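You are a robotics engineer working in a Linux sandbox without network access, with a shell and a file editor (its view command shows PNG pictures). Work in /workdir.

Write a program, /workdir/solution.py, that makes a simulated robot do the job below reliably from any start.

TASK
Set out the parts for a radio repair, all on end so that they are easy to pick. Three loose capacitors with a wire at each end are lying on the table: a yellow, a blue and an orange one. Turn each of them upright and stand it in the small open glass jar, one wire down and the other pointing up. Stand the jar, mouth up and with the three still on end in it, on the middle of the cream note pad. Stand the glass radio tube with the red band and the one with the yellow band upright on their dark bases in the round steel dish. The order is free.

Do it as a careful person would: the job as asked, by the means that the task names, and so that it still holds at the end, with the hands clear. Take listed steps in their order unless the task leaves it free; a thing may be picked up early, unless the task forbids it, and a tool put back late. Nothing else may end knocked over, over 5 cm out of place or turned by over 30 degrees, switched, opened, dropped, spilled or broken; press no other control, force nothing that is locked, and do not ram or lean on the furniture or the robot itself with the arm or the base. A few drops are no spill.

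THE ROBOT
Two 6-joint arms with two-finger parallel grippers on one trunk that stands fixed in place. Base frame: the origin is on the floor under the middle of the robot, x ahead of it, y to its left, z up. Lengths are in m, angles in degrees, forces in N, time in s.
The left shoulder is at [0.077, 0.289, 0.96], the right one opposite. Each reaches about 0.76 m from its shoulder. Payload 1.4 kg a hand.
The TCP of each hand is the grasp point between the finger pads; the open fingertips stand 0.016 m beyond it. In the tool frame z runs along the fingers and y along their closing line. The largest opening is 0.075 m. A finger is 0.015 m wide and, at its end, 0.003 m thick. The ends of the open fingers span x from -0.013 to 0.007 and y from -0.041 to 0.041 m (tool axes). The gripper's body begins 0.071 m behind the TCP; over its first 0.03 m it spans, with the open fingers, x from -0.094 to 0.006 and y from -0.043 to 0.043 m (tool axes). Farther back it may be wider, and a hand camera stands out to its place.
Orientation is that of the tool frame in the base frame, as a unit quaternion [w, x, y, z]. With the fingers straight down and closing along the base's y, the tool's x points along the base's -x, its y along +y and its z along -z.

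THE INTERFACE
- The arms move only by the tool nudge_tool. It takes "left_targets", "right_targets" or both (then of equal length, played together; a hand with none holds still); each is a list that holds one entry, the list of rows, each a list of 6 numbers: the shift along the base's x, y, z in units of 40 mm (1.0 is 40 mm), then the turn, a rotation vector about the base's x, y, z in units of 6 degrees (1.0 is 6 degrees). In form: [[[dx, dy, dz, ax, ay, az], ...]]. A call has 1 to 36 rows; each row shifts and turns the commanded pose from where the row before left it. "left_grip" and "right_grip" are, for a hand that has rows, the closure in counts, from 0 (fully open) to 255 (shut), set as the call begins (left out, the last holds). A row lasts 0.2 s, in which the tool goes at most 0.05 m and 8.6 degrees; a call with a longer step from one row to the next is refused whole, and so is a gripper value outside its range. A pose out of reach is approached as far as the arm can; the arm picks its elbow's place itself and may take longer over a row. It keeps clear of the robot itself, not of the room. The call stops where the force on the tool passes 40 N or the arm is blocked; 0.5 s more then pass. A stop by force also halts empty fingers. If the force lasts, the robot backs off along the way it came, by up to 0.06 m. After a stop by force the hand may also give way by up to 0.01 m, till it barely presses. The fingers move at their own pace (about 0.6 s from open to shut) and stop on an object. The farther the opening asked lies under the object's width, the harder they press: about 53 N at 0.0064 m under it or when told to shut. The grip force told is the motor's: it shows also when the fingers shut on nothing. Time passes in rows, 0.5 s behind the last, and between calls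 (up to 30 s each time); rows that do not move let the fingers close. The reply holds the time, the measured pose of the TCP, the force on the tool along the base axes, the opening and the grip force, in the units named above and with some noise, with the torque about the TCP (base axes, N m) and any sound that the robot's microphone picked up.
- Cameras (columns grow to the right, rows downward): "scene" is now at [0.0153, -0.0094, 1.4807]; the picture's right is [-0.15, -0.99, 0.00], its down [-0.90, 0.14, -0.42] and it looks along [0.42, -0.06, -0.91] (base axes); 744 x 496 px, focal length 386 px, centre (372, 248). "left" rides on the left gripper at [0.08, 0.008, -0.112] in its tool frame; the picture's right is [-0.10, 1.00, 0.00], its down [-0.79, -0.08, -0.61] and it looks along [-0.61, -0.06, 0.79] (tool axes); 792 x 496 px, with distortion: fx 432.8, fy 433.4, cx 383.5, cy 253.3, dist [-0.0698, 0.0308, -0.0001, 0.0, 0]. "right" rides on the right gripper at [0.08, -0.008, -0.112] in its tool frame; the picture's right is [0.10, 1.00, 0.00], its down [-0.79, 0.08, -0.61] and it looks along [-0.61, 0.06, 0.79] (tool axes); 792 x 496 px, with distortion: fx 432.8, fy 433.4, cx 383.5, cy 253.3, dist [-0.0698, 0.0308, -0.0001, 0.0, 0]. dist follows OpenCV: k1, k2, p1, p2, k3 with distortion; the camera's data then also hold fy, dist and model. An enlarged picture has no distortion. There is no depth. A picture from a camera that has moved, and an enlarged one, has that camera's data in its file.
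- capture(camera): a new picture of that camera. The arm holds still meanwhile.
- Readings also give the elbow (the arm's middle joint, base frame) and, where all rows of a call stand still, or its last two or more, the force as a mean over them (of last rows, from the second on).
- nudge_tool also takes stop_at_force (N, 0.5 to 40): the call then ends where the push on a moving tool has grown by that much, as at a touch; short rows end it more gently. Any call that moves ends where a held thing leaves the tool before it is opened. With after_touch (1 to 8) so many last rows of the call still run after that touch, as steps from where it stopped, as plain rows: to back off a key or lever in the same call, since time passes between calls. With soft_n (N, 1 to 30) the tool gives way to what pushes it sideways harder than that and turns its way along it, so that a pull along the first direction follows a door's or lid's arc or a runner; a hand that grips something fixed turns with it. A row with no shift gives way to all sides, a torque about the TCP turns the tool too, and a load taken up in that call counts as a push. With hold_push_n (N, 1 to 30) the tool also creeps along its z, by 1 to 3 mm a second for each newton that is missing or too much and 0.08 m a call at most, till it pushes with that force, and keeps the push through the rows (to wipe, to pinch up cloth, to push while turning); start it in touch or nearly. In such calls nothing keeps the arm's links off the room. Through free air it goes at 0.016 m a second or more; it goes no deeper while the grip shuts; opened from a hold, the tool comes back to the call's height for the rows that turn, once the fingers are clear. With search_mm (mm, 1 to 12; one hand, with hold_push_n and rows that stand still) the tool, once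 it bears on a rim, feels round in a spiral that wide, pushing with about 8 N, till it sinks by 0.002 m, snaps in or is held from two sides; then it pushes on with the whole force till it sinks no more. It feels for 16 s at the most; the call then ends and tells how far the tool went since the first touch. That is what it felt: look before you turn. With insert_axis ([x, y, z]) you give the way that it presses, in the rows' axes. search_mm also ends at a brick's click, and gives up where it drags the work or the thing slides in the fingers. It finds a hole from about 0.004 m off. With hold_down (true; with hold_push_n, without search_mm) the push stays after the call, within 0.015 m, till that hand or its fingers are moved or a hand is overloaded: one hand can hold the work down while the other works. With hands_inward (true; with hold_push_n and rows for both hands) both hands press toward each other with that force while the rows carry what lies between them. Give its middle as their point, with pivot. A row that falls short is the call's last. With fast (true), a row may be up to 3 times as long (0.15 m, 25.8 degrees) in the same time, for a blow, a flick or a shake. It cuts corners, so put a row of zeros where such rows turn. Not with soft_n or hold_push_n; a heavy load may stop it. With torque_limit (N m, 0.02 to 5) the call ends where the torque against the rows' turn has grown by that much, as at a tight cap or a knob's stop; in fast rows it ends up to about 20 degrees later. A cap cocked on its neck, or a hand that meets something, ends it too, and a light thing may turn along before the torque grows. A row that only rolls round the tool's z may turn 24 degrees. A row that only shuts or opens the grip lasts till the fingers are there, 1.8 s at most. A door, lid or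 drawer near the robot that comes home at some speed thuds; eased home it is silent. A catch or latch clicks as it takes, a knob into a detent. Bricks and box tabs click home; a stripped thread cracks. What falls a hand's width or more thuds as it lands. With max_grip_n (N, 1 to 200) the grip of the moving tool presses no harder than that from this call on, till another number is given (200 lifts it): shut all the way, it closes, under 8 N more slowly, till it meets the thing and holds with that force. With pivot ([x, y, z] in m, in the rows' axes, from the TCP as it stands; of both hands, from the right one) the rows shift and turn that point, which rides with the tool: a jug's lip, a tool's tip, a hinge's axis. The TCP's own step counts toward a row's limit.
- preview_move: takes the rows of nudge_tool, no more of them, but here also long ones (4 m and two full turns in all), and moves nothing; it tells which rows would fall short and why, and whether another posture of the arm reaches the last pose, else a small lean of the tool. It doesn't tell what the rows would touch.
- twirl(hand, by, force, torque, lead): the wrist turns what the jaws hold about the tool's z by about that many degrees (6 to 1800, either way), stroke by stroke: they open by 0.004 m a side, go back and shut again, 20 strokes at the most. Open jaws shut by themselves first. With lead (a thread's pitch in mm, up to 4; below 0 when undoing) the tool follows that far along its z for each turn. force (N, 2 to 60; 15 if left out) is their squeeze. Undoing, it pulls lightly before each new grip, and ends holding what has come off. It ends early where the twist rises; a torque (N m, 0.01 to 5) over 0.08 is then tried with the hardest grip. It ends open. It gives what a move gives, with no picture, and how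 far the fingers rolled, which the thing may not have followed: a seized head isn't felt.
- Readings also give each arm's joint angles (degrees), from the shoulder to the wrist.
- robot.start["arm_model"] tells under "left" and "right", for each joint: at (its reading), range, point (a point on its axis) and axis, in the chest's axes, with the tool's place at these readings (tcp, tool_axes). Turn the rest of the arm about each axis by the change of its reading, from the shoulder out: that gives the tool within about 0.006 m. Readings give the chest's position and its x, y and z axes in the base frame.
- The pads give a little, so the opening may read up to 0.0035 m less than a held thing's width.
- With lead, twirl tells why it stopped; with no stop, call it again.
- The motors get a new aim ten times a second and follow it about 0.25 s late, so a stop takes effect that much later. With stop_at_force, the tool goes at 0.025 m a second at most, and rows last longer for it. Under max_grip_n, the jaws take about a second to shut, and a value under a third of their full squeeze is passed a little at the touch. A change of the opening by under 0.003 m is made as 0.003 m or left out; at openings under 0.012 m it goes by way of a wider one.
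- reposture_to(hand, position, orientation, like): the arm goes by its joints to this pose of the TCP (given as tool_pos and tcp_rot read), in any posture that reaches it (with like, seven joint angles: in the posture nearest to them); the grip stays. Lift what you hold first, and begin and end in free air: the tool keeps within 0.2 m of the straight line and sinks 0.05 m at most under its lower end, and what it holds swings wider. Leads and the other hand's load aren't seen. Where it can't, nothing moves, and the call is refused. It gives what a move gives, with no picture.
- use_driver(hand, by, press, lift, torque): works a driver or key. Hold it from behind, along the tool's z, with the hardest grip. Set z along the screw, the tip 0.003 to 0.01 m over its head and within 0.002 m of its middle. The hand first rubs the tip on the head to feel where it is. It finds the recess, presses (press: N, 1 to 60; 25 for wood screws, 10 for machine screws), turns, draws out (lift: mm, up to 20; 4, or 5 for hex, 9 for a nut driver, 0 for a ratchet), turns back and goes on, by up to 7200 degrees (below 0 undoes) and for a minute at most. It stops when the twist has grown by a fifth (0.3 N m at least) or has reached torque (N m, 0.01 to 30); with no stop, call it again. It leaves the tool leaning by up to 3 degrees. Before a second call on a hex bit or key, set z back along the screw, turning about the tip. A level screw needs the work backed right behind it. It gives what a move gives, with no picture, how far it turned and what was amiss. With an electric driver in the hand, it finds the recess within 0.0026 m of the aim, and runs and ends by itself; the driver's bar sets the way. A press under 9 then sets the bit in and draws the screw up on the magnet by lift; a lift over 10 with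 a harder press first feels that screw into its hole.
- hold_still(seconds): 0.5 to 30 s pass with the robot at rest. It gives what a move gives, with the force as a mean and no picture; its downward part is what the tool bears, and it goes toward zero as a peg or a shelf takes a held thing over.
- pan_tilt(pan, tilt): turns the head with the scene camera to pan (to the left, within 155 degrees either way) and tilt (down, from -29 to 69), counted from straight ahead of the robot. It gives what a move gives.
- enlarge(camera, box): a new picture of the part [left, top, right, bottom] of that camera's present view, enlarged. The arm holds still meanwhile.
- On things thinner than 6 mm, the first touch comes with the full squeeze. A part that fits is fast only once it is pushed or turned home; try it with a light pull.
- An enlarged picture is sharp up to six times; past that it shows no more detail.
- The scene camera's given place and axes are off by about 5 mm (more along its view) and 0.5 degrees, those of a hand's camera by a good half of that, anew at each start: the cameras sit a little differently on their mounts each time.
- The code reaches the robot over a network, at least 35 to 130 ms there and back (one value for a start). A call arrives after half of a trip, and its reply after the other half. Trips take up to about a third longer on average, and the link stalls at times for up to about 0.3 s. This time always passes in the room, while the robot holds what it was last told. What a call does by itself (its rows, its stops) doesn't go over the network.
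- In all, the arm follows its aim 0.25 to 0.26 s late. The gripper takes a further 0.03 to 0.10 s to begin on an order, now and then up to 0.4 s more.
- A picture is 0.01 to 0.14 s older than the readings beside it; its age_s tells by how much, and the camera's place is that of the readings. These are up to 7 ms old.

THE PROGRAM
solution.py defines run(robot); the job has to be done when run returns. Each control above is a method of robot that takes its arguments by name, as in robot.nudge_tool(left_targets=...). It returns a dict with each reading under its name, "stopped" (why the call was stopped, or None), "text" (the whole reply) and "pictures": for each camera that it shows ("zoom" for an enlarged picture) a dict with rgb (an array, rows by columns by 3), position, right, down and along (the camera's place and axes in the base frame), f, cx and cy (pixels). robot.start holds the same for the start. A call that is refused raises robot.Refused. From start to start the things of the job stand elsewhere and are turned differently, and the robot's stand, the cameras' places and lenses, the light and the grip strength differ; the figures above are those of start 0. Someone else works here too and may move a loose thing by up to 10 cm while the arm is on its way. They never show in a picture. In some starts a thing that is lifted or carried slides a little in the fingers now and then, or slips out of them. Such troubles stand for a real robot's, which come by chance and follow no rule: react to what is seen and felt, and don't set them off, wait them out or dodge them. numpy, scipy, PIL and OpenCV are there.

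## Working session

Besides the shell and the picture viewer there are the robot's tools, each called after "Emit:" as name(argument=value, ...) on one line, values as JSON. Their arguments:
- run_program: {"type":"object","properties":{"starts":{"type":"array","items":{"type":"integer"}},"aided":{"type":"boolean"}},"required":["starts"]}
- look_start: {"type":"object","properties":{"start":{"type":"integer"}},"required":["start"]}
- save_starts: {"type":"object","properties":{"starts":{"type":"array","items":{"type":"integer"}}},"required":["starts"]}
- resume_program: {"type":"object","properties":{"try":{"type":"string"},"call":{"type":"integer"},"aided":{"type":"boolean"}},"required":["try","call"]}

Start 0 reads:
t: 0.0
left_tool_pos: [0.3198, 0.0926, 0.9695]
left_tcp_rot: [0.001, 0.002, 1.0, -0.005]
left_contact_force: [0.2, 0.0, 0.0]
left_torque: [0.0, 0.01, -0.02]
left_width: 0.075
left_gripper_force: 0.0
left_joint angles: [34.1, 20.9, 0.0, 82.2, 76.5, 89.5, 33.9]
left_elbow: [0.1541, 0.236, 1.207]
right_tool_pos: [0.3036, -0.2479, 0.968]
right_tcp_rot: [-0.006, -0.001, 1.0, 0.003]
right_contact_force: [-0.4, 1.0, 0.3]
right_torque: [0.04, 0.01, -0.02]
right_width: 0.075
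right_gripper_force: 0.0
right_joint angles: [10.0, 5.0, 0.0, 102.2, 73.4, 89.5, 9.9]
right_elbow: [0.1021, -0.2929, 1.223]
chest position: [-0.0002, 0.0, 0.96]
chest axes: [[1.0, -0.0002, 0.0], [0.0002, 1.0, 0.0], [0.0, 0.0, 1.0]]
head pan, tilt: [-8.8, 65.1]
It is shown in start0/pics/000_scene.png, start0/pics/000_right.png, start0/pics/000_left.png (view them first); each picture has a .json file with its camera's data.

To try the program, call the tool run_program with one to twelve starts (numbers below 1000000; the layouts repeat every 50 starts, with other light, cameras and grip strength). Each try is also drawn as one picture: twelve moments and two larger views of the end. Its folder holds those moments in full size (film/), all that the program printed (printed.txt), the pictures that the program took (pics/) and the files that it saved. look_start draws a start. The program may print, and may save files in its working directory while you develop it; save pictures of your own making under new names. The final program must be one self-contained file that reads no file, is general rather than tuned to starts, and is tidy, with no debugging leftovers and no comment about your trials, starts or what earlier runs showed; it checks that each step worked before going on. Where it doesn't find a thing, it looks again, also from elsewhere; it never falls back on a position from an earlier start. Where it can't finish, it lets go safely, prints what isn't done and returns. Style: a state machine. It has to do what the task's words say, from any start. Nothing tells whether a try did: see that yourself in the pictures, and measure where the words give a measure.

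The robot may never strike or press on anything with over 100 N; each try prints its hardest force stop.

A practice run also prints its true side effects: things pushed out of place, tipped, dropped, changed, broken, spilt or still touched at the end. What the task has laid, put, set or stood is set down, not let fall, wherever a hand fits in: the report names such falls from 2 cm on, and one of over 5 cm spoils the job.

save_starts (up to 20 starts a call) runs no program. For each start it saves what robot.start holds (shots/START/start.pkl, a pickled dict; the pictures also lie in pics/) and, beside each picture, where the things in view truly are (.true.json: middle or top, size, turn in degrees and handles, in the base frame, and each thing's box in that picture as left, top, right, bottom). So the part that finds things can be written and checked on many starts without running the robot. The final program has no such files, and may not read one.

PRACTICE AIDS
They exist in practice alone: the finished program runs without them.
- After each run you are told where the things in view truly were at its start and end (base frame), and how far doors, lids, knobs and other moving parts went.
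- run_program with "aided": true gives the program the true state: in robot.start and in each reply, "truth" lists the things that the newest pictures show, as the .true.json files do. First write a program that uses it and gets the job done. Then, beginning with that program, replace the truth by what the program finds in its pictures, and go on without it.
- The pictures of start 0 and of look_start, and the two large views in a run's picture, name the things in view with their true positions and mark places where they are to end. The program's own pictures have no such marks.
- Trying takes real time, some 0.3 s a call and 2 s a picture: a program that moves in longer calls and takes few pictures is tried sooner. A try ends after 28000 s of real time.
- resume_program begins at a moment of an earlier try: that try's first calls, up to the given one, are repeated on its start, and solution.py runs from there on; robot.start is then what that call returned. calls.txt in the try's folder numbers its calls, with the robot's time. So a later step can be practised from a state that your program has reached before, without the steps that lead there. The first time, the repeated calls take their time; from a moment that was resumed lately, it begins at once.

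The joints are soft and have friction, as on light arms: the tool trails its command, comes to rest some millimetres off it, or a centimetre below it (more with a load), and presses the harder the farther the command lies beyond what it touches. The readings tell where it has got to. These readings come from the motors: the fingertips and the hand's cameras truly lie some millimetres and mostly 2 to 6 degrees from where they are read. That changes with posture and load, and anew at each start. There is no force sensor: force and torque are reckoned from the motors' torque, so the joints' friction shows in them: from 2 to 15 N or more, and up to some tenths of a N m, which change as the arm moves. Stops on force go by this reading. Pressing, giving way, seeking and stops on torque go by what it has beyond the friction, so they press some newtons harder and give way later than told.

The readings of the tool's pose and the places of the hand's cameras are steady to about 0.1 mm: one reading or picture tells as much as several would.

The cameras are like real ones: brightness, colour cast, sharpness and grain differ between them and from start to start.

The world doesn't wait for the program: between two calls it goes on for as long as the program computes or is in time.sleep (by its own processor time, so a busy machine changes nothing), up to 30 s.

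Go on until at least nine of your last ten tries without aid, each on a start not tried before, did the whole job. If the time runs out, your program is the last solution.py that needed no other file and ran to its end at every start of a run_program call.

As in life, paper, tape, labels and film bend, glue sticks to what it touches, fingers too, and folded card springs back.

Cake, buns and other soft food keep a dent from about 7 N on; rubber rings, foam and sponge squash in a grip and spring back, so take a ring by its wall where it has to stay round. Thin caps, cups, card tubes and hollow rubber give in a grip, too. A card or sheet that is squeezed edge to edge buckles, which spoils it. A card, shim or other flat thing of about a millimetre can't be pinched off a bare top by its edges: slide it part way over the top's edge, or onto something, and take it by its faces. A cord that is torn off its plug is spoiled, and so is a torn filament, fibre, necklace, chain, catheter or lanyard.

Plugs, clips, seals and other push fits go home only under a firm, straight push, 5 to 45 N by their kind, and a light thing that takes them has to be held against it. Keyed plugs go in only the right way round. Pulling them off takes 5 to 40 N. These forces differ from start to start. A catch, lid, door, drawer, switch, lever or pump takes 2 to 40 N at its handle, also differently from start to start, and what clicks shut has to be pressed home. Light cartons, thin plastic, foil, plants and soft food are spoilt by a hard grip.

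```bash
cd /workdir; ls -laR . | head -50; cat start0/pics/*.json; nproc; free -g; python3 -c "import cv2, scipy, numpy; print(cv2.__version__, scipy.__version__, numpy.__version__)"; python3 --version
```

```text
.:
total 16
drwxr-xr-x  4 agent agent 4096 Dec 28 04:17 .
drwxr-xr-x 22 root  root  4096 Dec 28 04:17 ..
drwxr-xr-x  2 agent agent 4096 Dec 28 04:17 pics
drwxr-xr-x  3 agent agent 4096 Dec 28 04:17 start0

./pics:
total 8
drwxr-xr-x 2 agent agent 4096 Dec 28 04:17 .
drwxr-xr-x 4 agent agent 4096 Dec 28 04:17 ..

./start0:
total 12
drwxr-xr-x 3 agent agent 4096 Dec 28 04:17 .
drwxr-xr-x 4 agent agent 4096 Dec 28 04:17 ..
drwxr-xr-x 2 agent agent 4096 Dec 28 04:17 pics

./start0/pics:
total 1684
drwxr-xr-x 2 agent agent   4096 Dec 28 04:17 .
drwxr-xr-x 3 agent agent   4096 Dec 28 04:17 ..
-rw-r--r-- 1 agent agent    274 Jan  1  1970 000_left.json
-rw-r--r-- 1 agent agent 597298 Jan  1  1970 000_left.png
-rw-r--r-- 1 agent agent    274 Jan  1  1970 000_right.json
-rw-r--r-- 1 agent agent 553846 Jan  1  1970 000_right.png
-rw-r--r-- 1 agent agent    200 Jan  1  1970 000_scene.json
-rw-r--r-- 1 agent agent 547916 Jan  1  1970 000_scene.png
{"position": [0.2383, 0.102, 1.0814], "right": [0.1009, 0.9949, -0.0089], "down": [0.7858, -0.0742, 0.6141], "along": [0.6102, -0.069, -0.7892], "f": 432.8, "cx": 383.5, "cy": 253.3, "fy": 433.4, "dist": [-0.0698, 0.0308, -0.0001, 0.0, 0], "model": "radial", "age_s": 0.093}{"position": [0.224, -0.2559, 1.0809], "right": [-0.0984, 0.9951, 0.0095], "down": [0.7941, 0.0729, 0.6034], "along": [0.5997, 0.0669, -0.7974], "f": 432.8, "cx": 383.5, "cy": 253.3, "fy": 433.4, "dist": [-0.0698, 0.0308, -0.0001, 0.0, 0], "model": "radial", "age_s": 0.103}{"position": [0.0153, -0.0094, 1.4807], "right": [-0.1529, -0.9882, 0.0], "down": [-0.8965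, 0.1387, -0.4207], "along": [0.4158, -0.0643, -0.9072], "f": 386.4, "cx": 372.0, "cy": 248.0, "age_s": 0.108}2
               total        used        free      shared  buff/cache   available
Mem:               3           0           3           0           0           3
Swap:              0           0           0
4.12.0 1.16.1 2.3.5
Python 3.13.15
```

View /workdir/start0/pics/000_scene.png

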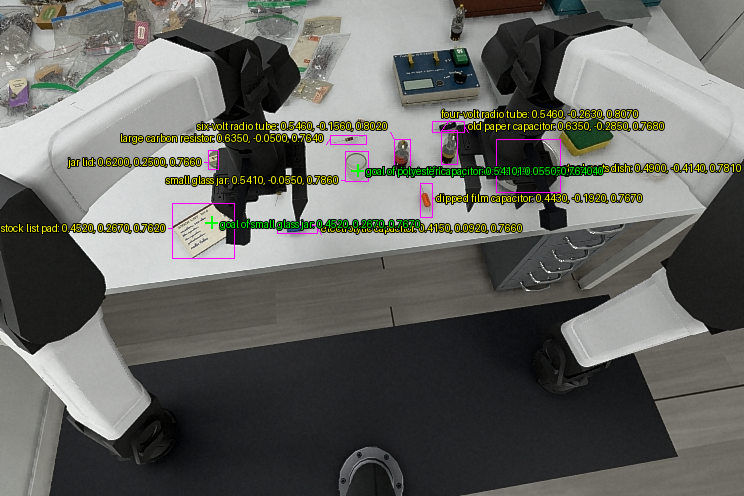

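View /workdir/start0/pics/000_right.png

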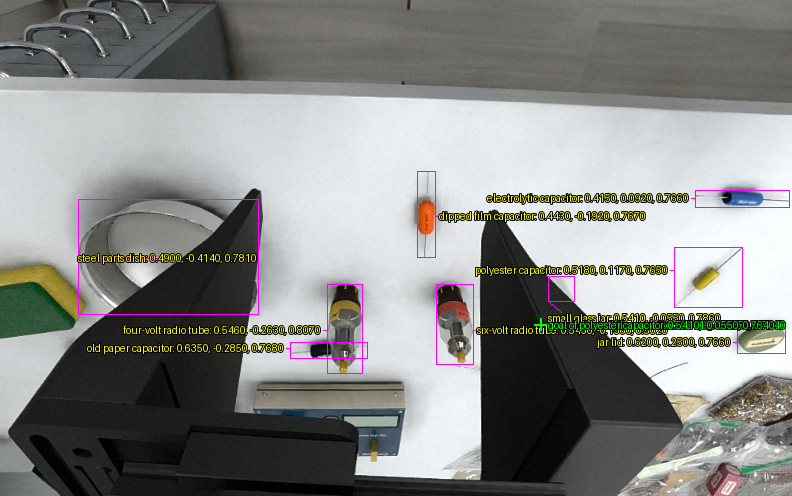

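View /workdir/start0/pics/000_left.png

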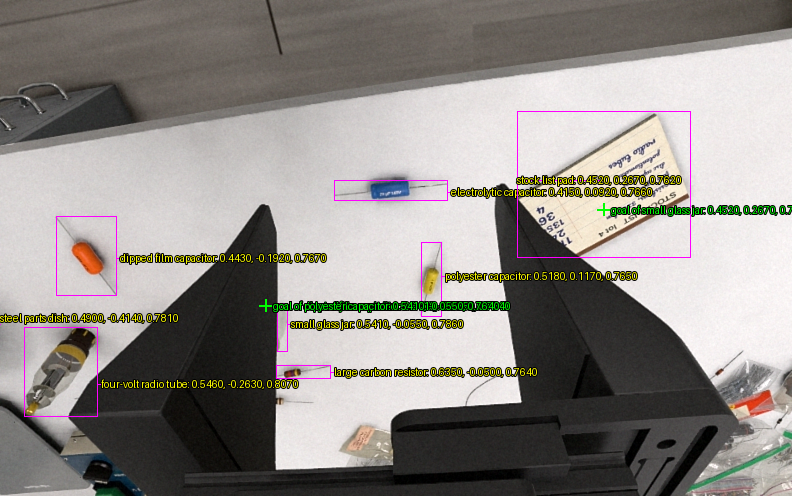

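Emit:
save_starts(starts=[0,1,2,3,4,5,6,7,8,9,10,11,12,13,14,15,16,17,18,19])

```text
shots/0: start.pkl, pics/000_scene.true.json, pics/000_right.true.json, pics/000_left.true.json
shots/1: start.pkl, pics/000_scene.true.json, pics/000_right.true.json, pics/000_left.true.json
shots/2: start.pkl, pics/000_scene.true.json, pics/000_right.true.json, pics/000_left.true.json
shots/3: start.pkl, pics/000_scene.true.json, pics/000_right.true.json, pics/000_left.true.json
shots/4: start.pkl, pics/000_scene.true.json, pics/000_right.true.json, pics/000_left.true.json
shots/5: start.pkl, pics/000_scene.true.json, pics/000_right.true.json, pics/000_left.true.json
shots/6: start.pkl, pics/000_scene.true.json, pics/000_right.true.json, pics/000_left.true.json
shots/7: start.pkl, pics/000_scene.true.json, pics/000_right.true.json, pics/000_left.true.json
shots/8: start.pkl, pics/000_scene.true.json, pics/000_right.true.json, pics/000_left.true.json
shots/9: start.pkl, pics/000_scene.true.json, pics/000_right.true.json, pics/000_left.true.json
shots/10: start.pkl, pics/000_scene.true.json, pics/000_right.true.json, pics/000_left.true.json
shots/11: start.pkl, pics/000_scene.true.json, pics/000_right.true.json, pics/000_left.true.json
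shots/12: start.pkl, pics/000_scene.true.json, pics/000_right.true.json, pics/000_left.true.json
shots/13: start.pkl, pics/000_scene.true.json, pics/000_right.true.json, pics/000_left.true.json
shots/14: start.pkl, pics/000_scene.true.json, pics/000_right.true.json, pics/000_left.true.json
shots/15: start.pkl, pics/000_scene.true.json, pics/000_right.true.json, pics/000_left.true.json
shots/16: start.pkl, pics/000_scene.true.json, pics/000_right.true.json, pics/000_left.true.json
shots/17: start.pkl, pics/000_scene.true.json, pics/000_right.true.json, pics/000_left.true.json
shots/18: start.pkl, pics/000_scene.true.json, pics/000_right.true.json, pics/000_left.true.json
shots/19: start.pkl, pics/000_scene.true.json, pics/000_right.true.json, pics/000_left.true.json
```

Emit:
look_start(start=1)

```text
t: 0.0
left_tool_pos: [0.3102, 0.1278, 0.9684]
left_tcp_rot: [0.003, -0.001, 1.0, 0.003]
left_contact_force: [-1.1, 0.5, 0.8]
left_torque: [0.01, 0.0, -0.01]
left_width: 0.075
left_gripper_force: 0.0
left_joint angles: [30.6, 15.0, 0.0, 90.2, 74.7, 90.4, 30.6]
left_elbow: [0.1362, 0.2551, 1.215]
right_tool_pos: [0.3018, -0.1427, 0.9934]
right_tcp_rot: [-0.001, 0.002, 1.0, 0.002]
right_contact_force: [-0.9, -0.9, 0.1]
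right_torque: [0.0, 0.01, 0.01]
right_width: 0.075
right_gripper_force: 0.0
right_joint angles: [28.7, 11.9, 0.0, 88.4, 79.7, 89.8, 28.9]
right_elbow: [0.1251, -0.264, 1.218]
chest position: [-0.0001, -0.0, 0.9602]
chest axes: [[1.0, -0.0002, 0.0], [0.0002, 1.0, 0.0], [0.0, 0.0, 1.0]]
head pan, tilt: [8.1, 65.2]
pictures: runs/002_start1/pics/000_scene.png, runs/002_start1/pics/000_right.png, runs/002_start1/pics/000_left.png
```

```bash
cd /workdir; ls shots/0 shots/0/pics; python3 -c "
import json
for c in ['scene','left','right']:
    d=json.load(open('shots/0/pics/000_%s.true.json'%c)); print(c); 
    for x in (d if isinstance(d,list) else [d]): print(x)
"; python3 -c "
import pickle, numpy as np
d=pickle.load(open('shots/0/start.pkl','rb'))
for k,v in d.items():
    if k=='pictures':
        for c,p in v.items(): print(c,{a:(b if a!='rgb' else b.shape) for a,b in p.items()})
    else: print(k,repr(v))
"
```

```text
shots/0:
pics
start.pkl

shots/0/pics:
000_left.json
000_left.png
000_left.true.json
000_right.json
000_right.png
000_right.true.json
000_scene.json
000_scene.png
000_scene.true.json
scene
{'time_s': 0.0, 'things': [{'name': 'electrolytic capacitor', 'centre': [0.415, 0.092, 0.766], 'size': [0.093, 0.012, 0.013], 'yaw': 88.0, 'tilt': 0, 'foot_top_z': [0.76, 0.773], 'box': [277, 225, 317, 233]}, {'name': 'nut jar', 'top': [0.541, -0.055, 0.764], 'size': [0.032, 0.032], 'yaw': 9.0}, {'name': 'dipped film capacitor', 'centre': [0.443, -0.192, 0.767], 'size': [0.093, 0.014, 0.015], 'yaw': -176.0, 'tilt': 0, 'foot_top_z': [0.76, 0.775], 'box': [420, 183, 432, 217]}, {'name': 'polyester capacitor', 'centre': [0.518, 0.117, 0.765], 'size': [0.093, 0.01, 0.011], 'yaw': -16.0, 'tilt': 0, 'foot_top_z': [0.76, 0.771]}, {'name': 'small glass jar', 'centre': [0.541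, -0.055, 0.786], 'size': [0.049, 0.049, 0.052], 'yaw': 9.0, 'tilt': 0, 'foot_top_z': [0.76, 0.812], 'box': [345, 151, 368, 181]}, {'name': 'stock list pad', 'centre': [0.452, 0.267, 0.762], 'size': [0.127, 0.09, 0.004], 'yaw': -60.0, 'tilt': 0, 'foot_top_z': [0.76, 0.764], 'box': [172, 203, 234, 258]}, {'name': 'six-volt radio tube', 'centre': [0.546, -0.156, 0.802], 'size': [0.032, 0.032, 0.085], 'yaw': -133.0, 'tilt': 0, 'foot_top_z': [0.76, 0.845], 'box': [394, 139, 410, 170]}, {'name': 'four-volt radio tube', 'centre': [0.546, -0.263, 0.807], 'size': [0.032, 0.032, 0.095], 'yaw': -24.0, 'tilt': 0, 'foot_top_z': [0.76, 0.855], 'box': [441, 130, 457, 164]}, {'name': 'steel parts dish', 'centre': [0.49, -0.414, 0.781], 'size': [0.15, 0.146, 0.042], 'yaw': 124.0, 'tilt': 0, 'foot_top_z': [0.76, 0.802], 'box': [496, 139, 560, 192]}, {'name': 'old paper capacitor', 'centre': [0.635, -0.285, 0.768], 'size': [0.093, 0.015, 0.016], 'yaw': -80.0, 'tilt': 0, 'foot_top_z': [0.76, 0.776], 'box': [432, 121, 464, 132]}, {'name': 'jar lid', 'centre': [0.62, 0.25, 0.766], 'size': [0.046, 0.046, 0.012], 'yaw': -90.0, 'tilt': 0, 'foot_top_z': [0.76, 0.772], 'box': [208, 150, 218, 169]}, {'name': 'large carbon resistor', 'centre': [0.635, -0.05, 0.764], 'size': [0.093, 0.007, 0.008], 'yaw': -82.0, 'tilt': 0, 'foot_top_z': [0.76, 0.768], 'box': [330, 135, 366, 144]}]}
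left
{'time_s': 0.0, 'things': [{'name': 'electrolytic capacitor', 'centre': [0.415, 0.092, 0.766], 'size': [0.093, 0.012, 0.013], 'yaw': 88.0, 'tilt': 0, 'foot_top_z': [0.76, 0.773], 'box': [334, 180, 447, 200]}, {'name': 'nut jar', 'top': [0.541, -0.055, 0.764], 'size': [0.032, 0.032], 'yaw': 9.0}, {'name': 'dipped film capacitor', 'centre': [0.443, -0.192, 0.767], 'size': [0.093, 0.014, 0.015], 'yaw': -176.0, 'tilt': 0, 'foot_top_z': [0.76, 0.775], 'box': [56, 216, 116, 295]}, {'name': 'polyester capacitor', 'centre': [0.518, 0.117, 0.765], 'size': [0.093, 0.01, 0.011], 'yaw': -16.0, 'tilt': 0, 'foot_top_z': [0.76, 0.771], 'box': [421, 242, 441, 316]}, {'name': 'small glass jar', 'centre': [0.541, -0.055, 0.786], 'size': [0.049, 0.049, 0.052], 'yaw': 9.0, 'tilt': 0, 'foot_top_z': [0.76, 0.812], 'box': [277, 303, 287, 351]}, {'name': 'stock list pad', 'centre': [0.452, 0.267, 0.762], 'size': [0.127, 0.09, 0.004], 'yaw': -60.0, 'tilt': 0, 'foot_top_z': [0.76, 0.764], 'box': [517, 111, 690, 257]}, {'name': 'six-volt radio tube', 'centre': [0.546, -0.156, 0.802], 'size': [0.032, 0.032, 0.085], 'yaw': -133.0, 'tilt': 0, 'foot_top_z': [0.76, 0.845]}, {'name': 'four-volt radio tube', 'centre': [0.546, -0.263, 0.807], 'size': [0.032, 0.032, 0.095], 'yaw': -24.0, 'tilt': 0, 'foot_top_z': [0.76, 0.855], 'box': [24, 327, 97, 416]}, {'name': 'steel parts dish', 'centre': [0.49, -0.414, 0.781], 'size': [0.15, 0.146, 0.042], 'yaw': 124.0, 'tilt': 0, 'foot_top_z': [0.76, 0.802], 'box': [-29, 317, -15, 379]}, {'name': 'old paper capacitor', 'centre': [0.635, -0.285, 0.768], 'size': [0.093, 0.015, 0.016], 'yaw': -80.0, 'tilt': 0, 'foot_top_z': [0.76, 0.776]}, {'name': 'jar lid', 'centre': [0.62, 0.25, 0.766], 'size': [0.046, 0.046, 0.012], 'yaw': -90.0, 'tilt': 0, 'foot_top_z': [0.76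, 0.772]}, {'name': 'large carbon resistor', 'centre': [0.635, -0.05, 0.764], 'size': [0.093, 0.007, 0.008], 'yaw': -82.0, 'tilt': 0, 'foot_top_z': [0.76, 0.768], 'box': [276, 365, 330, 378]}]}
right
{'time_s': 0.0, 'things': [{'name': 'electrolytic capacitor', 'centre': [0.415, 0.092, 0.766], 'size': [0.093, 0.012, 0.013], 'yaw': 88.0, 'tilt': 0, 'foot_top_z': [0.76, 0.773], 'box': [695, 190, 789, 207]}, {'name': 'nut jar', 'top': [0.541, -0.055, 0.764], 'size': [0.032, 0.032], 'yaw': 9.0}, {'name': 'dipped film capacitor', 'centre': [0.443, -0.192, 0.767], 'size': [0.093, 0.014, 0.015], 'yaw': -176.0, 'tilt': 0, 'foot_top_z': [0.76, 0.775], 'box': [417, 171, 435, 257]}, {'name': 'polyester capacitor', 'centre': [0.518, 0.117, 0.765], 'size': [0.093, 0.01, 0.011], 'yaw': -16.0, 'tilt': 0, 'foot_top_z': [0.76, 0.771], 'box': [674, 247, 742, 307]}, {'name': 'small glass jar', 'centre': [0.541, -0.055, 0.786], 'size': [0.049, 0.049, 0.052], 'yaw': 9.0, 'tilt': 0, 'foot_top_z': [0.76, 0.812], 'box': [548, 276, 574, 301]}, {'name': 'stock list pad', 'centre': [0.452, 0.267, 0.762], 'size': [0.127, 0.09, 0.004], 'yaw': -60.0, 'tilt': 0, 'foot_top_z': [0.76, 0.764]}, {'name': 'six-volt radio tube', 'centre': [0.546, -0.156, 0.802], 'size': [0.032, 0.032, 0.085], 'yaw': -133.0, 'tilt': 0, 'foot_top_z': [0.76, 0.845], 'box': [436, 284, 473, 364]}, {'name': 'four-volt radio tube', 'centre': [0.546, -0.263, 0.807], 'size': [0.032, 0.032, 0.095], 'yaw': -24.0, 'tilt': 0, 'foot_top_z': [0.76, 0.855], 'box': [327, 284, 362, 373]}, {'name': 'steel parts dish', 'centre': [0.49, -0.414, 0.781], 'size': [0.15, 0.146, 0.042], 'yaw': 124.0, 'tilt': 0, 'foot_top_z': [0.76, 0.802], 'box': [78, 199, 258, 314]}, {'name': 'old paper capacitor', 'centre': [0.635, -0.285, 0.768], 'size': [0.093,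 0.015, 0.016], 'yaw': -80.0, 'tilt': 0, 'foot_top_z': [0.76, 0.776], 'box': [290, 342, 367, 358]}, {'name': 'jar lid', 'centre': [0.62, 0.25, 0.766], 'size': [0.046, 0.046, 0.012], 'yaw': -90.0, 'tilt': 0, 'foot_top_z': [0.76, 0.772], 'box': [737, 322, 785, 353]}, {'name': 'large carbon resistor', 'centre': [0.635, -0.05, 0.764], 'size': [0.093, 0.007, 0.008], 'yaw': -82.0, 'tilt': 0, 'foot_top_z': [0.76, 0.768]}]}
stopped None
text 't: 0.0\nleft_tool_pos: [0.3198, 0.0926, 0.9695]\nleft_tcp_rot: [0.001, 0.002, 1.0, -0.005]\nleft_contact_force: [0.2, 0.0, 0.0]\nleft_torque: [0.0, 0.01, -0.02]\nleft_width: 0.075\nleft_gripper_force: 0.0\nleft_joint angles: [34.1, 20.9, 0.0, 82.2, 76.5, 89.5, 33.9]\nleft_elbow: [0.1541, 0.236, 1.207]\nright_tool_pos: [0.3036, -0.2479, 0.968]\nright_tcp_rot: [-0.006, -0.001, 1.0, 0.003]\nright_contact_force: [-0.4, 1.0, 0.3]\nright_torque: [0.04, 0.01, -0.02]\nright_width: 0.075\nright_gripper_force: 0.0\nright_joint angles: [10.0, 5.0, 0.0, 102.2, 73.4, 89.5, 9.9]\nright_elbow: [0.1021, -0.2929, 1.223]\nchest position: [-0.0002, 0.0, 0.96]\nchest axes: [[1.0, -0.0002, 0.0], [0.0002, 1.0, 0.0], [0.0, 0.0, 1.0]]\nhead pan, tilt: [-8.8, 65.1]'
t 0.0
left_tool_pos [0.3198, 0.0926, 0.9695]
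left_tcp_rot [0.001, 0.002, 1.0, -0.005]
left_contact_force [0.2, 0.0, 0.0]
left_torque [0.0, 0.01, -0.02]
left_width 0.075
left_gripper_force 0.0
left_joint angles [34.1, 20.9, 0.0, 82.2, 76.5, 89.5, 33.9]
left_elbow [0.1541, 0.236, 1.207]
right_tool_pos [0.3036, -0.2479, 0.968]
right_tcp_rot [-0.006, -0.001, 1.0, 0.003]
right_contact_force [-0.4, 1.0, 0.3]
right_torque [0.04, 0.01, -0.02]
right_width 0.075
right_gripper_force 0.0
right_joint angles [10.0, 5.0, 0.0, 102.2, 73.4, 89.5, 9.9]
right_elbow [0.1021, -0.2929, 1.223]
chest position [-0.0002, 0.0, 0.96]
chest axes [[1.0, -0.0002, 0.0], [0.0002, 1.0, 0.0], [0.0, 0.0, 1.0]]
head pan, tilt [-8.8, 65.1]
scene {'position': array([ 0.0153, -0.0094,  1.4807]), 'right': array([-0.1529, -0.9882,  0.    ]), 'down': array([-0.8965,  0.1387, -0.4207]), 'along': array([ 0.4158, -0.0643, -0.9072]), 'f': 386.4, 'cx': 372.0, 'cy': 248.0, 'age_s': 0.108, 'rgb': (496, 744, 3)}
right {'position': array([ 0.224 , -0.2559,  1.0809]), 'right': array([-0.0984,  0.9951,  0.0095]), 'down': array([0.7941, 0.0729, 0.6034]), 'along': array([ 0.5997,  0.0669, -0.7974]), 'f': 432.8, 'cx': 383.5, 'cy': 253.3, 'fy': 433.4, 'dist': array([-0.0698,  0.0308, -0.0001,  0.    ,  0.    ]), 'model': 'radial', 'age_s': 0.103, 'rgb': (496, 792, 3)}
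left {'position': array([0.2383, 0.102 , 1.0814]), 'right': array([ 0.1009,  0.9949, -0.0089]), 'down': array([ 0.7858, -0.0742,  0.6141]), 'along': array([ 0.6102, -0.069 , -0.7892]), 'f': 432.8, 'cx': 383.5, 'cy': 253.3, 'fy': 433.4, 'dist': array([-0.0698,  0.0308, -0.0001,  0.    ,  0.    ]), 'model': 'radial', 'age_s': 0.093, 'rgb': (496, 792, 3)}
arm_model {'left': {'at': [34.11, 20.85, 0.0, 82.21, 76.54, 89.53, 33.95], 'range': [[-148.0, 173.0], [-88.0, 118.0], [0.0, 0.0], [2.0, 175.0], [-88.0, 88.0], [2.0, 178.0], [-118.0, 118.0]], 'point': [[0.06, 0.3, -0.0409], [0.0765, 0.2888, 0.0], [0.0765, 0.2888, 0.0], [0.1543, 0.2361, 0.2467], [0.3632, 0.0946, 0.2498], [0.3963, 0.0722, 0.1761], [0.3637, 0.094, 0.1405]], 'axis': [[0.0, 0.0, -1.0], [0.5608, 0.828, 0.0], [0.0, 0.0, 0.0], [0.5608, 0.828, 0.0], [0.5608, 0.828, 0.0], [0.828, -0.5608, 0.0069], [-0.0011, 0.0107, 0.9999]], 'slides': [False, False, False, False, False, False, False], 'tcp': [0.3198, 0.0927, 0.0094], 'tool_axes': [[-1.0, 0.0029, -0.0012], [0.0029, 0.9999, -0.0107], [0.0011, -0.0107, -0.9999]]}, 'right': {'at': [10.01, 5.0, 0.0, 102.22, 73.39, 89.48, 9.9], 'range': [[-148.0, 173.0], [-88.0, 118.0], [0.0, 0.0], [2.0, 175.0], [-88.0, 88.0], [2.0, 178.0], [-118.0, 118.0]], 'point': [[0.06, -0.3, -0.0409], [0.0797, -0.2965, 0.0], [0.0797, -0.2965, 0.0], [0.1023, -0.2925, 0.263], [0.3503, -0.2487, 0.2478], [0.3884, -0.242, 0.1734], [0.3491, -0.2487, 0.1385]], 'axis': [[0.0, 0.0, 1.0], [-0.1738, 0.9848, 0.0], [0.0, 0.0, 0.0], [-0.1738, 0.9848, 0.0], [-0.1738, 0.9848, 0.0], [-0.9847, -0.1738, 0.0107], [-0.0121, 0.007, -0.9999]], 'slides': [False, False, False, False, False, False, False], 'tcp': [0.3035, -0.2478, 0.008], 'tool_axes': [[-0.9999, -0.0018, 0.0121], [-0.0018, 1.0, 0.007], [-0.0121, 0.007, -0.9999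]]}}
```

View /workdir/runs/002_start1/pics/000_scene.png

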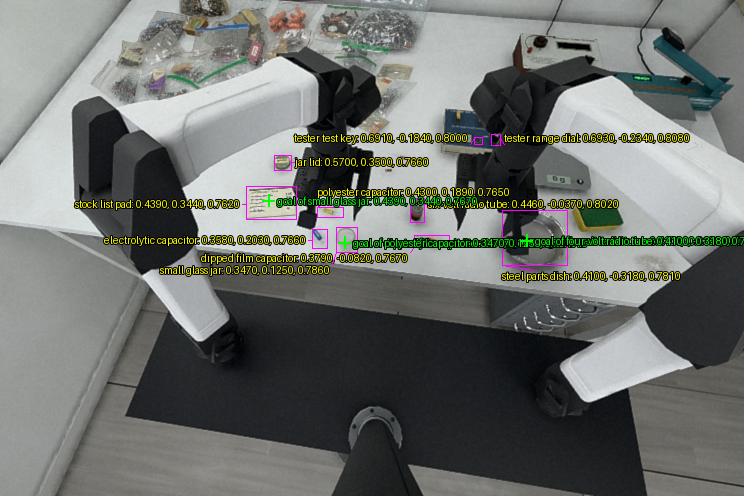

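Emit:
save_starts(starts=[20,21,22,23,24,25,26,27,28,29])

```text
shots/20: start.pkl, pics/000_scene.true.json, pics/000_right.true.json, pics/000_left.true.json
shots/21: start.pkl, pics/000_scene.true.json, pics/000_right.true.json, pics/000_left.true.json
shots/22: start.pkl, pics/000_scene.true.json, pics/000_right.true.json, pics/000_left.true.json
shots/23: start.pkl, pics/000_scene.true.json, pics/000_right.true.json, pics/000_left.true.json
shots/24: start.pkl, pics/000_scene.true.json, pics/000_right.true.json, pics/000_left.true.json
shots/25: start.pkl, pics/000_scene.true.json, pics/000_right.true.json, pics/000_left.true.json
shots/26: start.pkl, pics/000_scene.true.json, pics/000_right.true.json, pics/000_left.true.json
shots/27: start.pkl, pics/000_scene.true.json, pics/000_right.true.json, pics/000_left.true.json
shots/28: start.pkl, pics/000_scene.true.json, pics/000_right.true.json, pics/000_left.true.json
shots/29: start.pkl, pics/000_scene.true.json, pics/000_right.true.json, pics/000_left.true.json
```

```bash
cd /workdir; cat > tools_layout.py <<'E'
import json, pickle, numpy as np, collections
allt=collections.defaultdict(list)
for s in range(30):
    th={}
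    for c in ['scene','left','right']:
        d=json.load(open(f'shots/{s}/pics/000_{c}.true.json'))
        for t in d['things']: th[t['name']]=t
    st=pickle.load(open(f'shots/{s}/start.pkl','rb'))
    print(s, 'L',st['left_tool_pos'],'R',st['right_tool_pos'],st['head pan, tilt'],st['chest position'], st['pictures']['scene']['f'],st['pictures']['left']['f'],st['pictures']['right']['f'])
    for n,t in th.items(): allt[n].append((s,t))
for n,l in allt.items():
    print(n,len(l))
    if 'centre' in l[0][1]:
        c=np.array([t['centre'] for s,t in l]); sz=np.array([t['size'] for s,t in l])
        print('   centre',c.min(0),c.max(0),'size',sz.min(0),sz.max(0),'tilt',set(t['tilt'] for s,t in l), 'foot', set(t['foot_top_z'][0] for s,t in l))
    else: print('   ',l[0][1])
E
python3 tools_layout.py
```

```text
0 L [0.3198, 0.0926, 0.9695] R [0.3036, -0.2479, 0.968] [-8.8, 65.1] [-0.0002, 0.0, 0.96] 386.4 432.8 432.8
1 L [0.3102, 0.1278, 0.9684] R [0.3018, -0.1427, 0.9934] [8.1, 65.2] [-0.0001, -0.0, 0.9602] 321.6 432.8 432.8
2 L [0.318, 0.0975, 0.9696] R [0.2984, -0.1491, 0.9683] [3.0, 53.5] [0.0, -0.0001, 0.96] 353.0 432.8 432.8
3 L [0.3143, 0.1106, 0.9692] R [0.3342, -0.2085, 0.9685] [-4.5, 49.9] [-0.0, 0.0, 0.9602] 308.2 432.8 432.8
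4 L [0.317, 0.1042, 0.9703] R [0.3387, -0.2023, 0.9687] [-1.2, 58.0] [0.0, -0.0002, 0.9601] 299.1 432.8 432.8
5 L [0.3469, 0.1866, 0.9686] R [0.3026, -0.1377, 0.9681] [-1.1, 64.3] [-0.0001, -0.0, 0.9598] 314.9 432.8 432.8
6 L [0.2673, 0.4587, 0.9668] R [0.3015, -0.1399, 0.9686] [11.9, 60.8] [-0.0001, 0.0, 0.96] 376.7 432.8 432.8
7 L [0.3193, 0.1028, 0.9685] R [0.2932, -0.1598, 1.023] [14.6, 65.9] [-0.0001, 0.0001, 0.9599] 310.5 432.8 432.8
8 L [0.2683, 0.4528, 1.0039] R [0.3042, -0.1331, 0.9682] [-6.3, 61.0] [-0.0, -0.0002, 0.9599] 293.1 432.8 432.8
9 L [0.3116, 0.1163, 0.9687] R [0.36, -0.2279, 0.9682] [11.8, 65.7] [0.0, 0.0001, 0.9599] 373.8 432.8 432.8
10 L [0.2922, 0.4112, 0.9665] R [0.3506, -0.2607, 0.9686] [-4.7, 63.7] [0.0, -0.0, 0.96] 386.1 432.8 432.8
11 L [0.2665, 0.0544, 0.9689] R [0.3391, -0.2016, 0.9686] [0.1, 53.5] [0.0001, -0.0001, 0.9598] 367.0 432.8 432.8
12 L [0.2628, 0.0773, 1.0081] R [0.3048, -0.1332, 0.997] [0.1, 48.1] [0.0001, -0.0, 0.9599] 317.3 432.8 432.8
13 L [0.283, 0.4372, 0.9672] R [0.34, -0.194, 0.9685] [8.2, 52.8] [0.0, -0.0, 0.9598] 322.2 432.8 432.8
14 L [0.2737, 0.4465, 1.0159] R [0.3392, -0.2015, 0.9684] [2.9, 53.3] [0.0, -0.0001, 0.96] 278.0 432.8 432.8
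15 L [0.3046, 0.1326, 0.9687] R [0.3112, -0.117, 0.9687] [-9.4, 65.0] [0.0001, -0.0, 0.9601] 333.6 432.8 432.8
16 L [0.2911, 0.4177, 0.9674] R [0.33, -0.216, 0.9685] [6.3, 49.6] [-0.0001, 0.0002, 0.9598] 290.1 432.8 432.8
17 L [0.248, 0.1105, 1.0185] R [0.3177, -0.0997, 0.9689] [6.6, 68.1] [-0.0, 0.0001, 0.96] 310.9 432.8 432.8
18 L [0.297, 0.4041, 0.9917] R [0.2834, -0.2734, 1.0276] [-20.2, 52.3] [-0.0, -0.0, 0.96] 329.6 432.8 432.8
19 L [0.292, 0.4126, 0.9653] R [0.2752, -0.1877, 1.0272] [-12.4, 55.1] [-0.0001, 0.0, 0.96] 347.5 432.8 432.8
20 L [0.3232, 0.0899, 0.9685] R [0.2859, -0.1723, 1.0] [-6.3, 49.8] [-0.0, 0.0001, 0.9601] 373.9 432.8 432.8
21 L [0.3093, 0.1216, 0.9961] R [0.2568, -0.096, 1.0059] [11.3, 68.8] [-0.0, -0.0, 0.9601] 310.9 432.8 432.8
22 L [0.267, 0.4589, 0.967] R [0.3502, -0.1828, 0.9686] [-7.1, 50.6] [-0.0001, 0.0001, 0.96] 355.5 432.8 432.8
23 L [0.2961, 0.4123, 0.9894] R [0.3112, -0.2403, 0.968] [-13.6, 63.6] [-0.0, -0.0002, 0.9599] 384.2 432.8 432.8
24 L [0.2642, 0.0666, 0.9943] R [0.348, -0.19, 0.9689] [0.4, 63.2] [0.0001, -0.0002, 0.96] 335.2 432.8 432.8
25 L [0.2952, 0.4097, 0.9665] R [0.2934, -0.2611, 1.0059] [1.4, 64.5] [-0.0, 0.0, 0.9598] 290.6 432.8 432.8
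26 L [0.2919, 0.4235, 0.9683] R [0.3467, -0.1927, 0.9687] [11.8, 63.9] [0.0001, 0.0001, 0.9601] 317.4 432.8 432.8
27 L [0.3184, 0.0935, 0.9687] R [0.2907, -0.1628, 1.0081] [-2.0, 60.3] [-0.0, 0.0, 0.96] 277.1 432.8 432.8
28 L [0.2737, 0.4442, 0.966] R [0.2889, -0.1657, 1.0257] [9.0, 55.5] [-0.0, -0.0001, 0.9601] 280.1 432.8 432.8
29 L [0.2739, 0.0142, 0.9694] R [0.2759, -0.2828, 0.9936] [-9.6, 60.6] [0.0001, 0.0001, 0.96] 280.8 432.8 432.8
electrolytic capacitor 30
   centre [ 0.305 -0.074  0.766] [0.54  0.254 0.766] size [0.093 0.012 0.013] [0.093 0.012 0.013] tilt {0} foot {0.76}
nut jar 30
    {'name': 'nut jar', 'top': [0.541, -0.055, 0.764], 'size': [0.032, 0.032], 'yaw': 9.0}
dipped film capacitor 30
   centre [ 0.317 -0.221  0.767] [0.503 0.029 0.767] size [0.093 0.014 0.015] [0.093 0.014 0.015] tilt {0} foot {0.76}
polyester capacitor 30
   centre [ 0.381 -0.043  0.765] [0.635 0.205 0.765] size [0.093 0.01  0.011] [0.093 0.01  0.011] tilt {0} foot {0.76}
small glass jar 30
   centre [ 0.315 -0.124  0.786] [0.619 0.137 0.786] size [0.049 0.049 0.052] [0.049 0.049 0.052] tilt {0} foot {0.76}
stock list pad 30
   centre [0.351 0.191 0.762] [0.528 0.447 0.762] size [0.127 0.09  0.004] [0.127 0.09  0.004] tilt {0} foot {0.76}
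six-volt radio tube 30
   centre [ 0.407 -0.22   0.802] [0.616 0.004 0.802] size [0.032 0.032 0.085] [0.032 0.032 0.085] tilt {0} foot {0.76}
four-volt radio tube 27
   centre [ 0.43  -0.356  0.807] [ 0.637 -0.078  0.807] size [0.032 0.032 0.095] [0.032 0.032 0.095] tilt {0} foot {0.76}
steel parts dish 30
   centre [ 0.37  -0.434  0.781] [ 0.542 -0.191  0.781] size [0.15  0.146 0.042] [0.15  0.146 0.042] tilt {0} foot {0.76}
old paper capacitor 29
   centre [ 0.585 -0.285  0.768] [ 0.685 -0.185  0.768] size [0.093 0.015 0.016] [0.093 0.015 0.016] tilt {0} foot {0.76}
jar lid 21
   centre [0.57  0.25  0.766] [0.67  0.35  0.766] size [0.046 0.046 0.012] [0.046 0.046 0.012] tilt {0} foot {0.76}
large carbon resistor 23
   centre [ 0.585 -0.05   0.764] [0.685 0.05  0.764] size [0.093 0.007 0.008] [0.093 0.007 0.008] tilt {0} foot {0.76}
dish 27
    {'name': 'dish', 'top': [0.41, -0.318, 0.774], 'size': [0.094, 0.094], 'yaw': -45.0}
film resistor 13
   centre [ 0.635 -0.035  0.764] [0.685 0.015 0.764] size [0.093 0.007 0.008] [0.093 0.007 0.008] tilt {0} foot {0.76}
tester test key 4Traceback (most recent call last):
  File "/workdir/tools_layout.py", line 14, in <module>
    c=np.array([t['centre'] for s,t in l]); sz=np.array([t['size'] for s,t in l])
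                                                         ~^^^^^^^^
KeyError: 'size'
```

```bash
cd /workdir; cat > tools_layout.py <<'E'
import json, pickle, numpy as np, collections
import cv2
allt=collections.defaultdict(list)
W=[]
for s in range(30):
    th={}
    for c in ['scene','left','right']:
        d=json.load(open(f'shots/{s}/pics/000_{c}.true.json'))
        for t in d['things']: th[t['name']]=t
    for n,t in th.items(): allt[n].append((s,t))
    im=np.full((330,500,3),255,np.uint8)
    P=lambda p:(int(250-p[1]*450),int(330-(p[0]-0.15)*450))
    col={'electrolytic capacitor':(255,0,0),'dipped film capacitor':(0,120,255),'polyester capacitor':(0,200,200),'six-volt radio tube':(0,0,255),'four-volt radio tube':(0,180,180),'small glass jar':(0,160,0)}
    for n,t in th.items():
        if 'size' in t and 'centre' in t:
            c=np.array(t['centre'][:2]); a=np.radians(t['yaw']); u=np.array([np.cos(a),np.sin(a)]); v=np.array([-u[1],u[0]])
            sx,sy=t['size'][:2]
            if abs(sx-sy)<0.01: cv2.circle(im,P(c),int(sx/2*450),col.get(n,(0,0,0)),1)
            else:
                pts=np.array([P(c+i*u*sx/2+j*v*sy/2) for i,j in [(1,1),(1,-1),(-1,-1),(-1,1)]]); cv2.polylines(im,[pts],True,col.get(n,(0,0,0)),1)
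    cv2.putText(im,str(s),(5,20),0,0.7,(0,0,0),2); cv2.rectangle(im,(0,0),(499,329),(128,128,128))
    cv2.line(im,P((0.2,0)),P((0.3,0)),(128,128,128))
    W.append(im)
cv2.imwrite('lay_a.png',np.vstack([np.hstack(W[i*3:i*3+3]) for i in range(5)]))
cv2.imwrite('lay_b.png',np.vstack([np.hstack(W[15+i*3:15+i*3+3]) for i in range(5)]))
for n,l in allt.items():
    if 'size' not in l[0][1] or 'centre' not in l[0][1]: print(n,len(l),l[0][1])
    else: print(n,len(l))
E
python3 tools_layout.py
```

```text
electrolytic capacitor 30
nut jar 30 {'name': 'nut jar', 'top': [0.541, -0.055, 0.764], 'size': [0.032, 0.032], 'yaw': 9.0}
dipped film capacitor 30
polyester capacitor 30
small glass jar 30
stock list pad 30
six-volt radio tube 30
four-volt radio tube 27
steel parts dish 30
old paper capacitor 29
jar lid 21
large carbon resistor 23
dish 27 {'name': 'dish', 'top': [0.41, -0.318, 0.774], 'size': [0.094, 0.094], 'yaw': -45.0}
film resistor 13
tester test key 4 {'name': 'tester test key', 'centre': [0.691, -0.184, 0.8], 'handles': [[0.691, -0.184, 0.801]], 'moves': 'slides', 'axis': [0.0, 0.0, -1.0], 'now': -0.0, 'shut_open': [0.0, 0.002], 'box': [308, 381, 326, 392]}
tester range dial 4 {'name': 'tester range dial', 'centre': [0.693, -0.234, 0.808], 'moves': 'turns', 'axis': [0.0, 0.0, -1.0], 'pivot': [0.693, -0.235, 0.8], 'now': 0.0, 'shut_open': [0.0, 120.0], 'box': [264, 379, 287, 390]}
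sponge 6 {'name': 'sponge', 'centre': [0.55, -0.54, 0.776], 'corners': [[0.588, -0.578, 0.763], [0.57, -0.49, 0.763], [0.511, -0.502, 0.763], [0.53, -0.59, 0.789]], 'top_z': 0.792, 'box': [-29, 248, 78, 329]}
dial cord 1 {'name': 'dial cord', 'centre': [0.701, 0.214, 0.761], 'corners': [[0.772, 0.244, 0.766], [0.772, 0.244, 0.766], [0.63, 0.238, 0.761], [0.652, 0.21, 0.761]], 'top_z': 0.766, 'box': [640, 338, 671, 350]}
```

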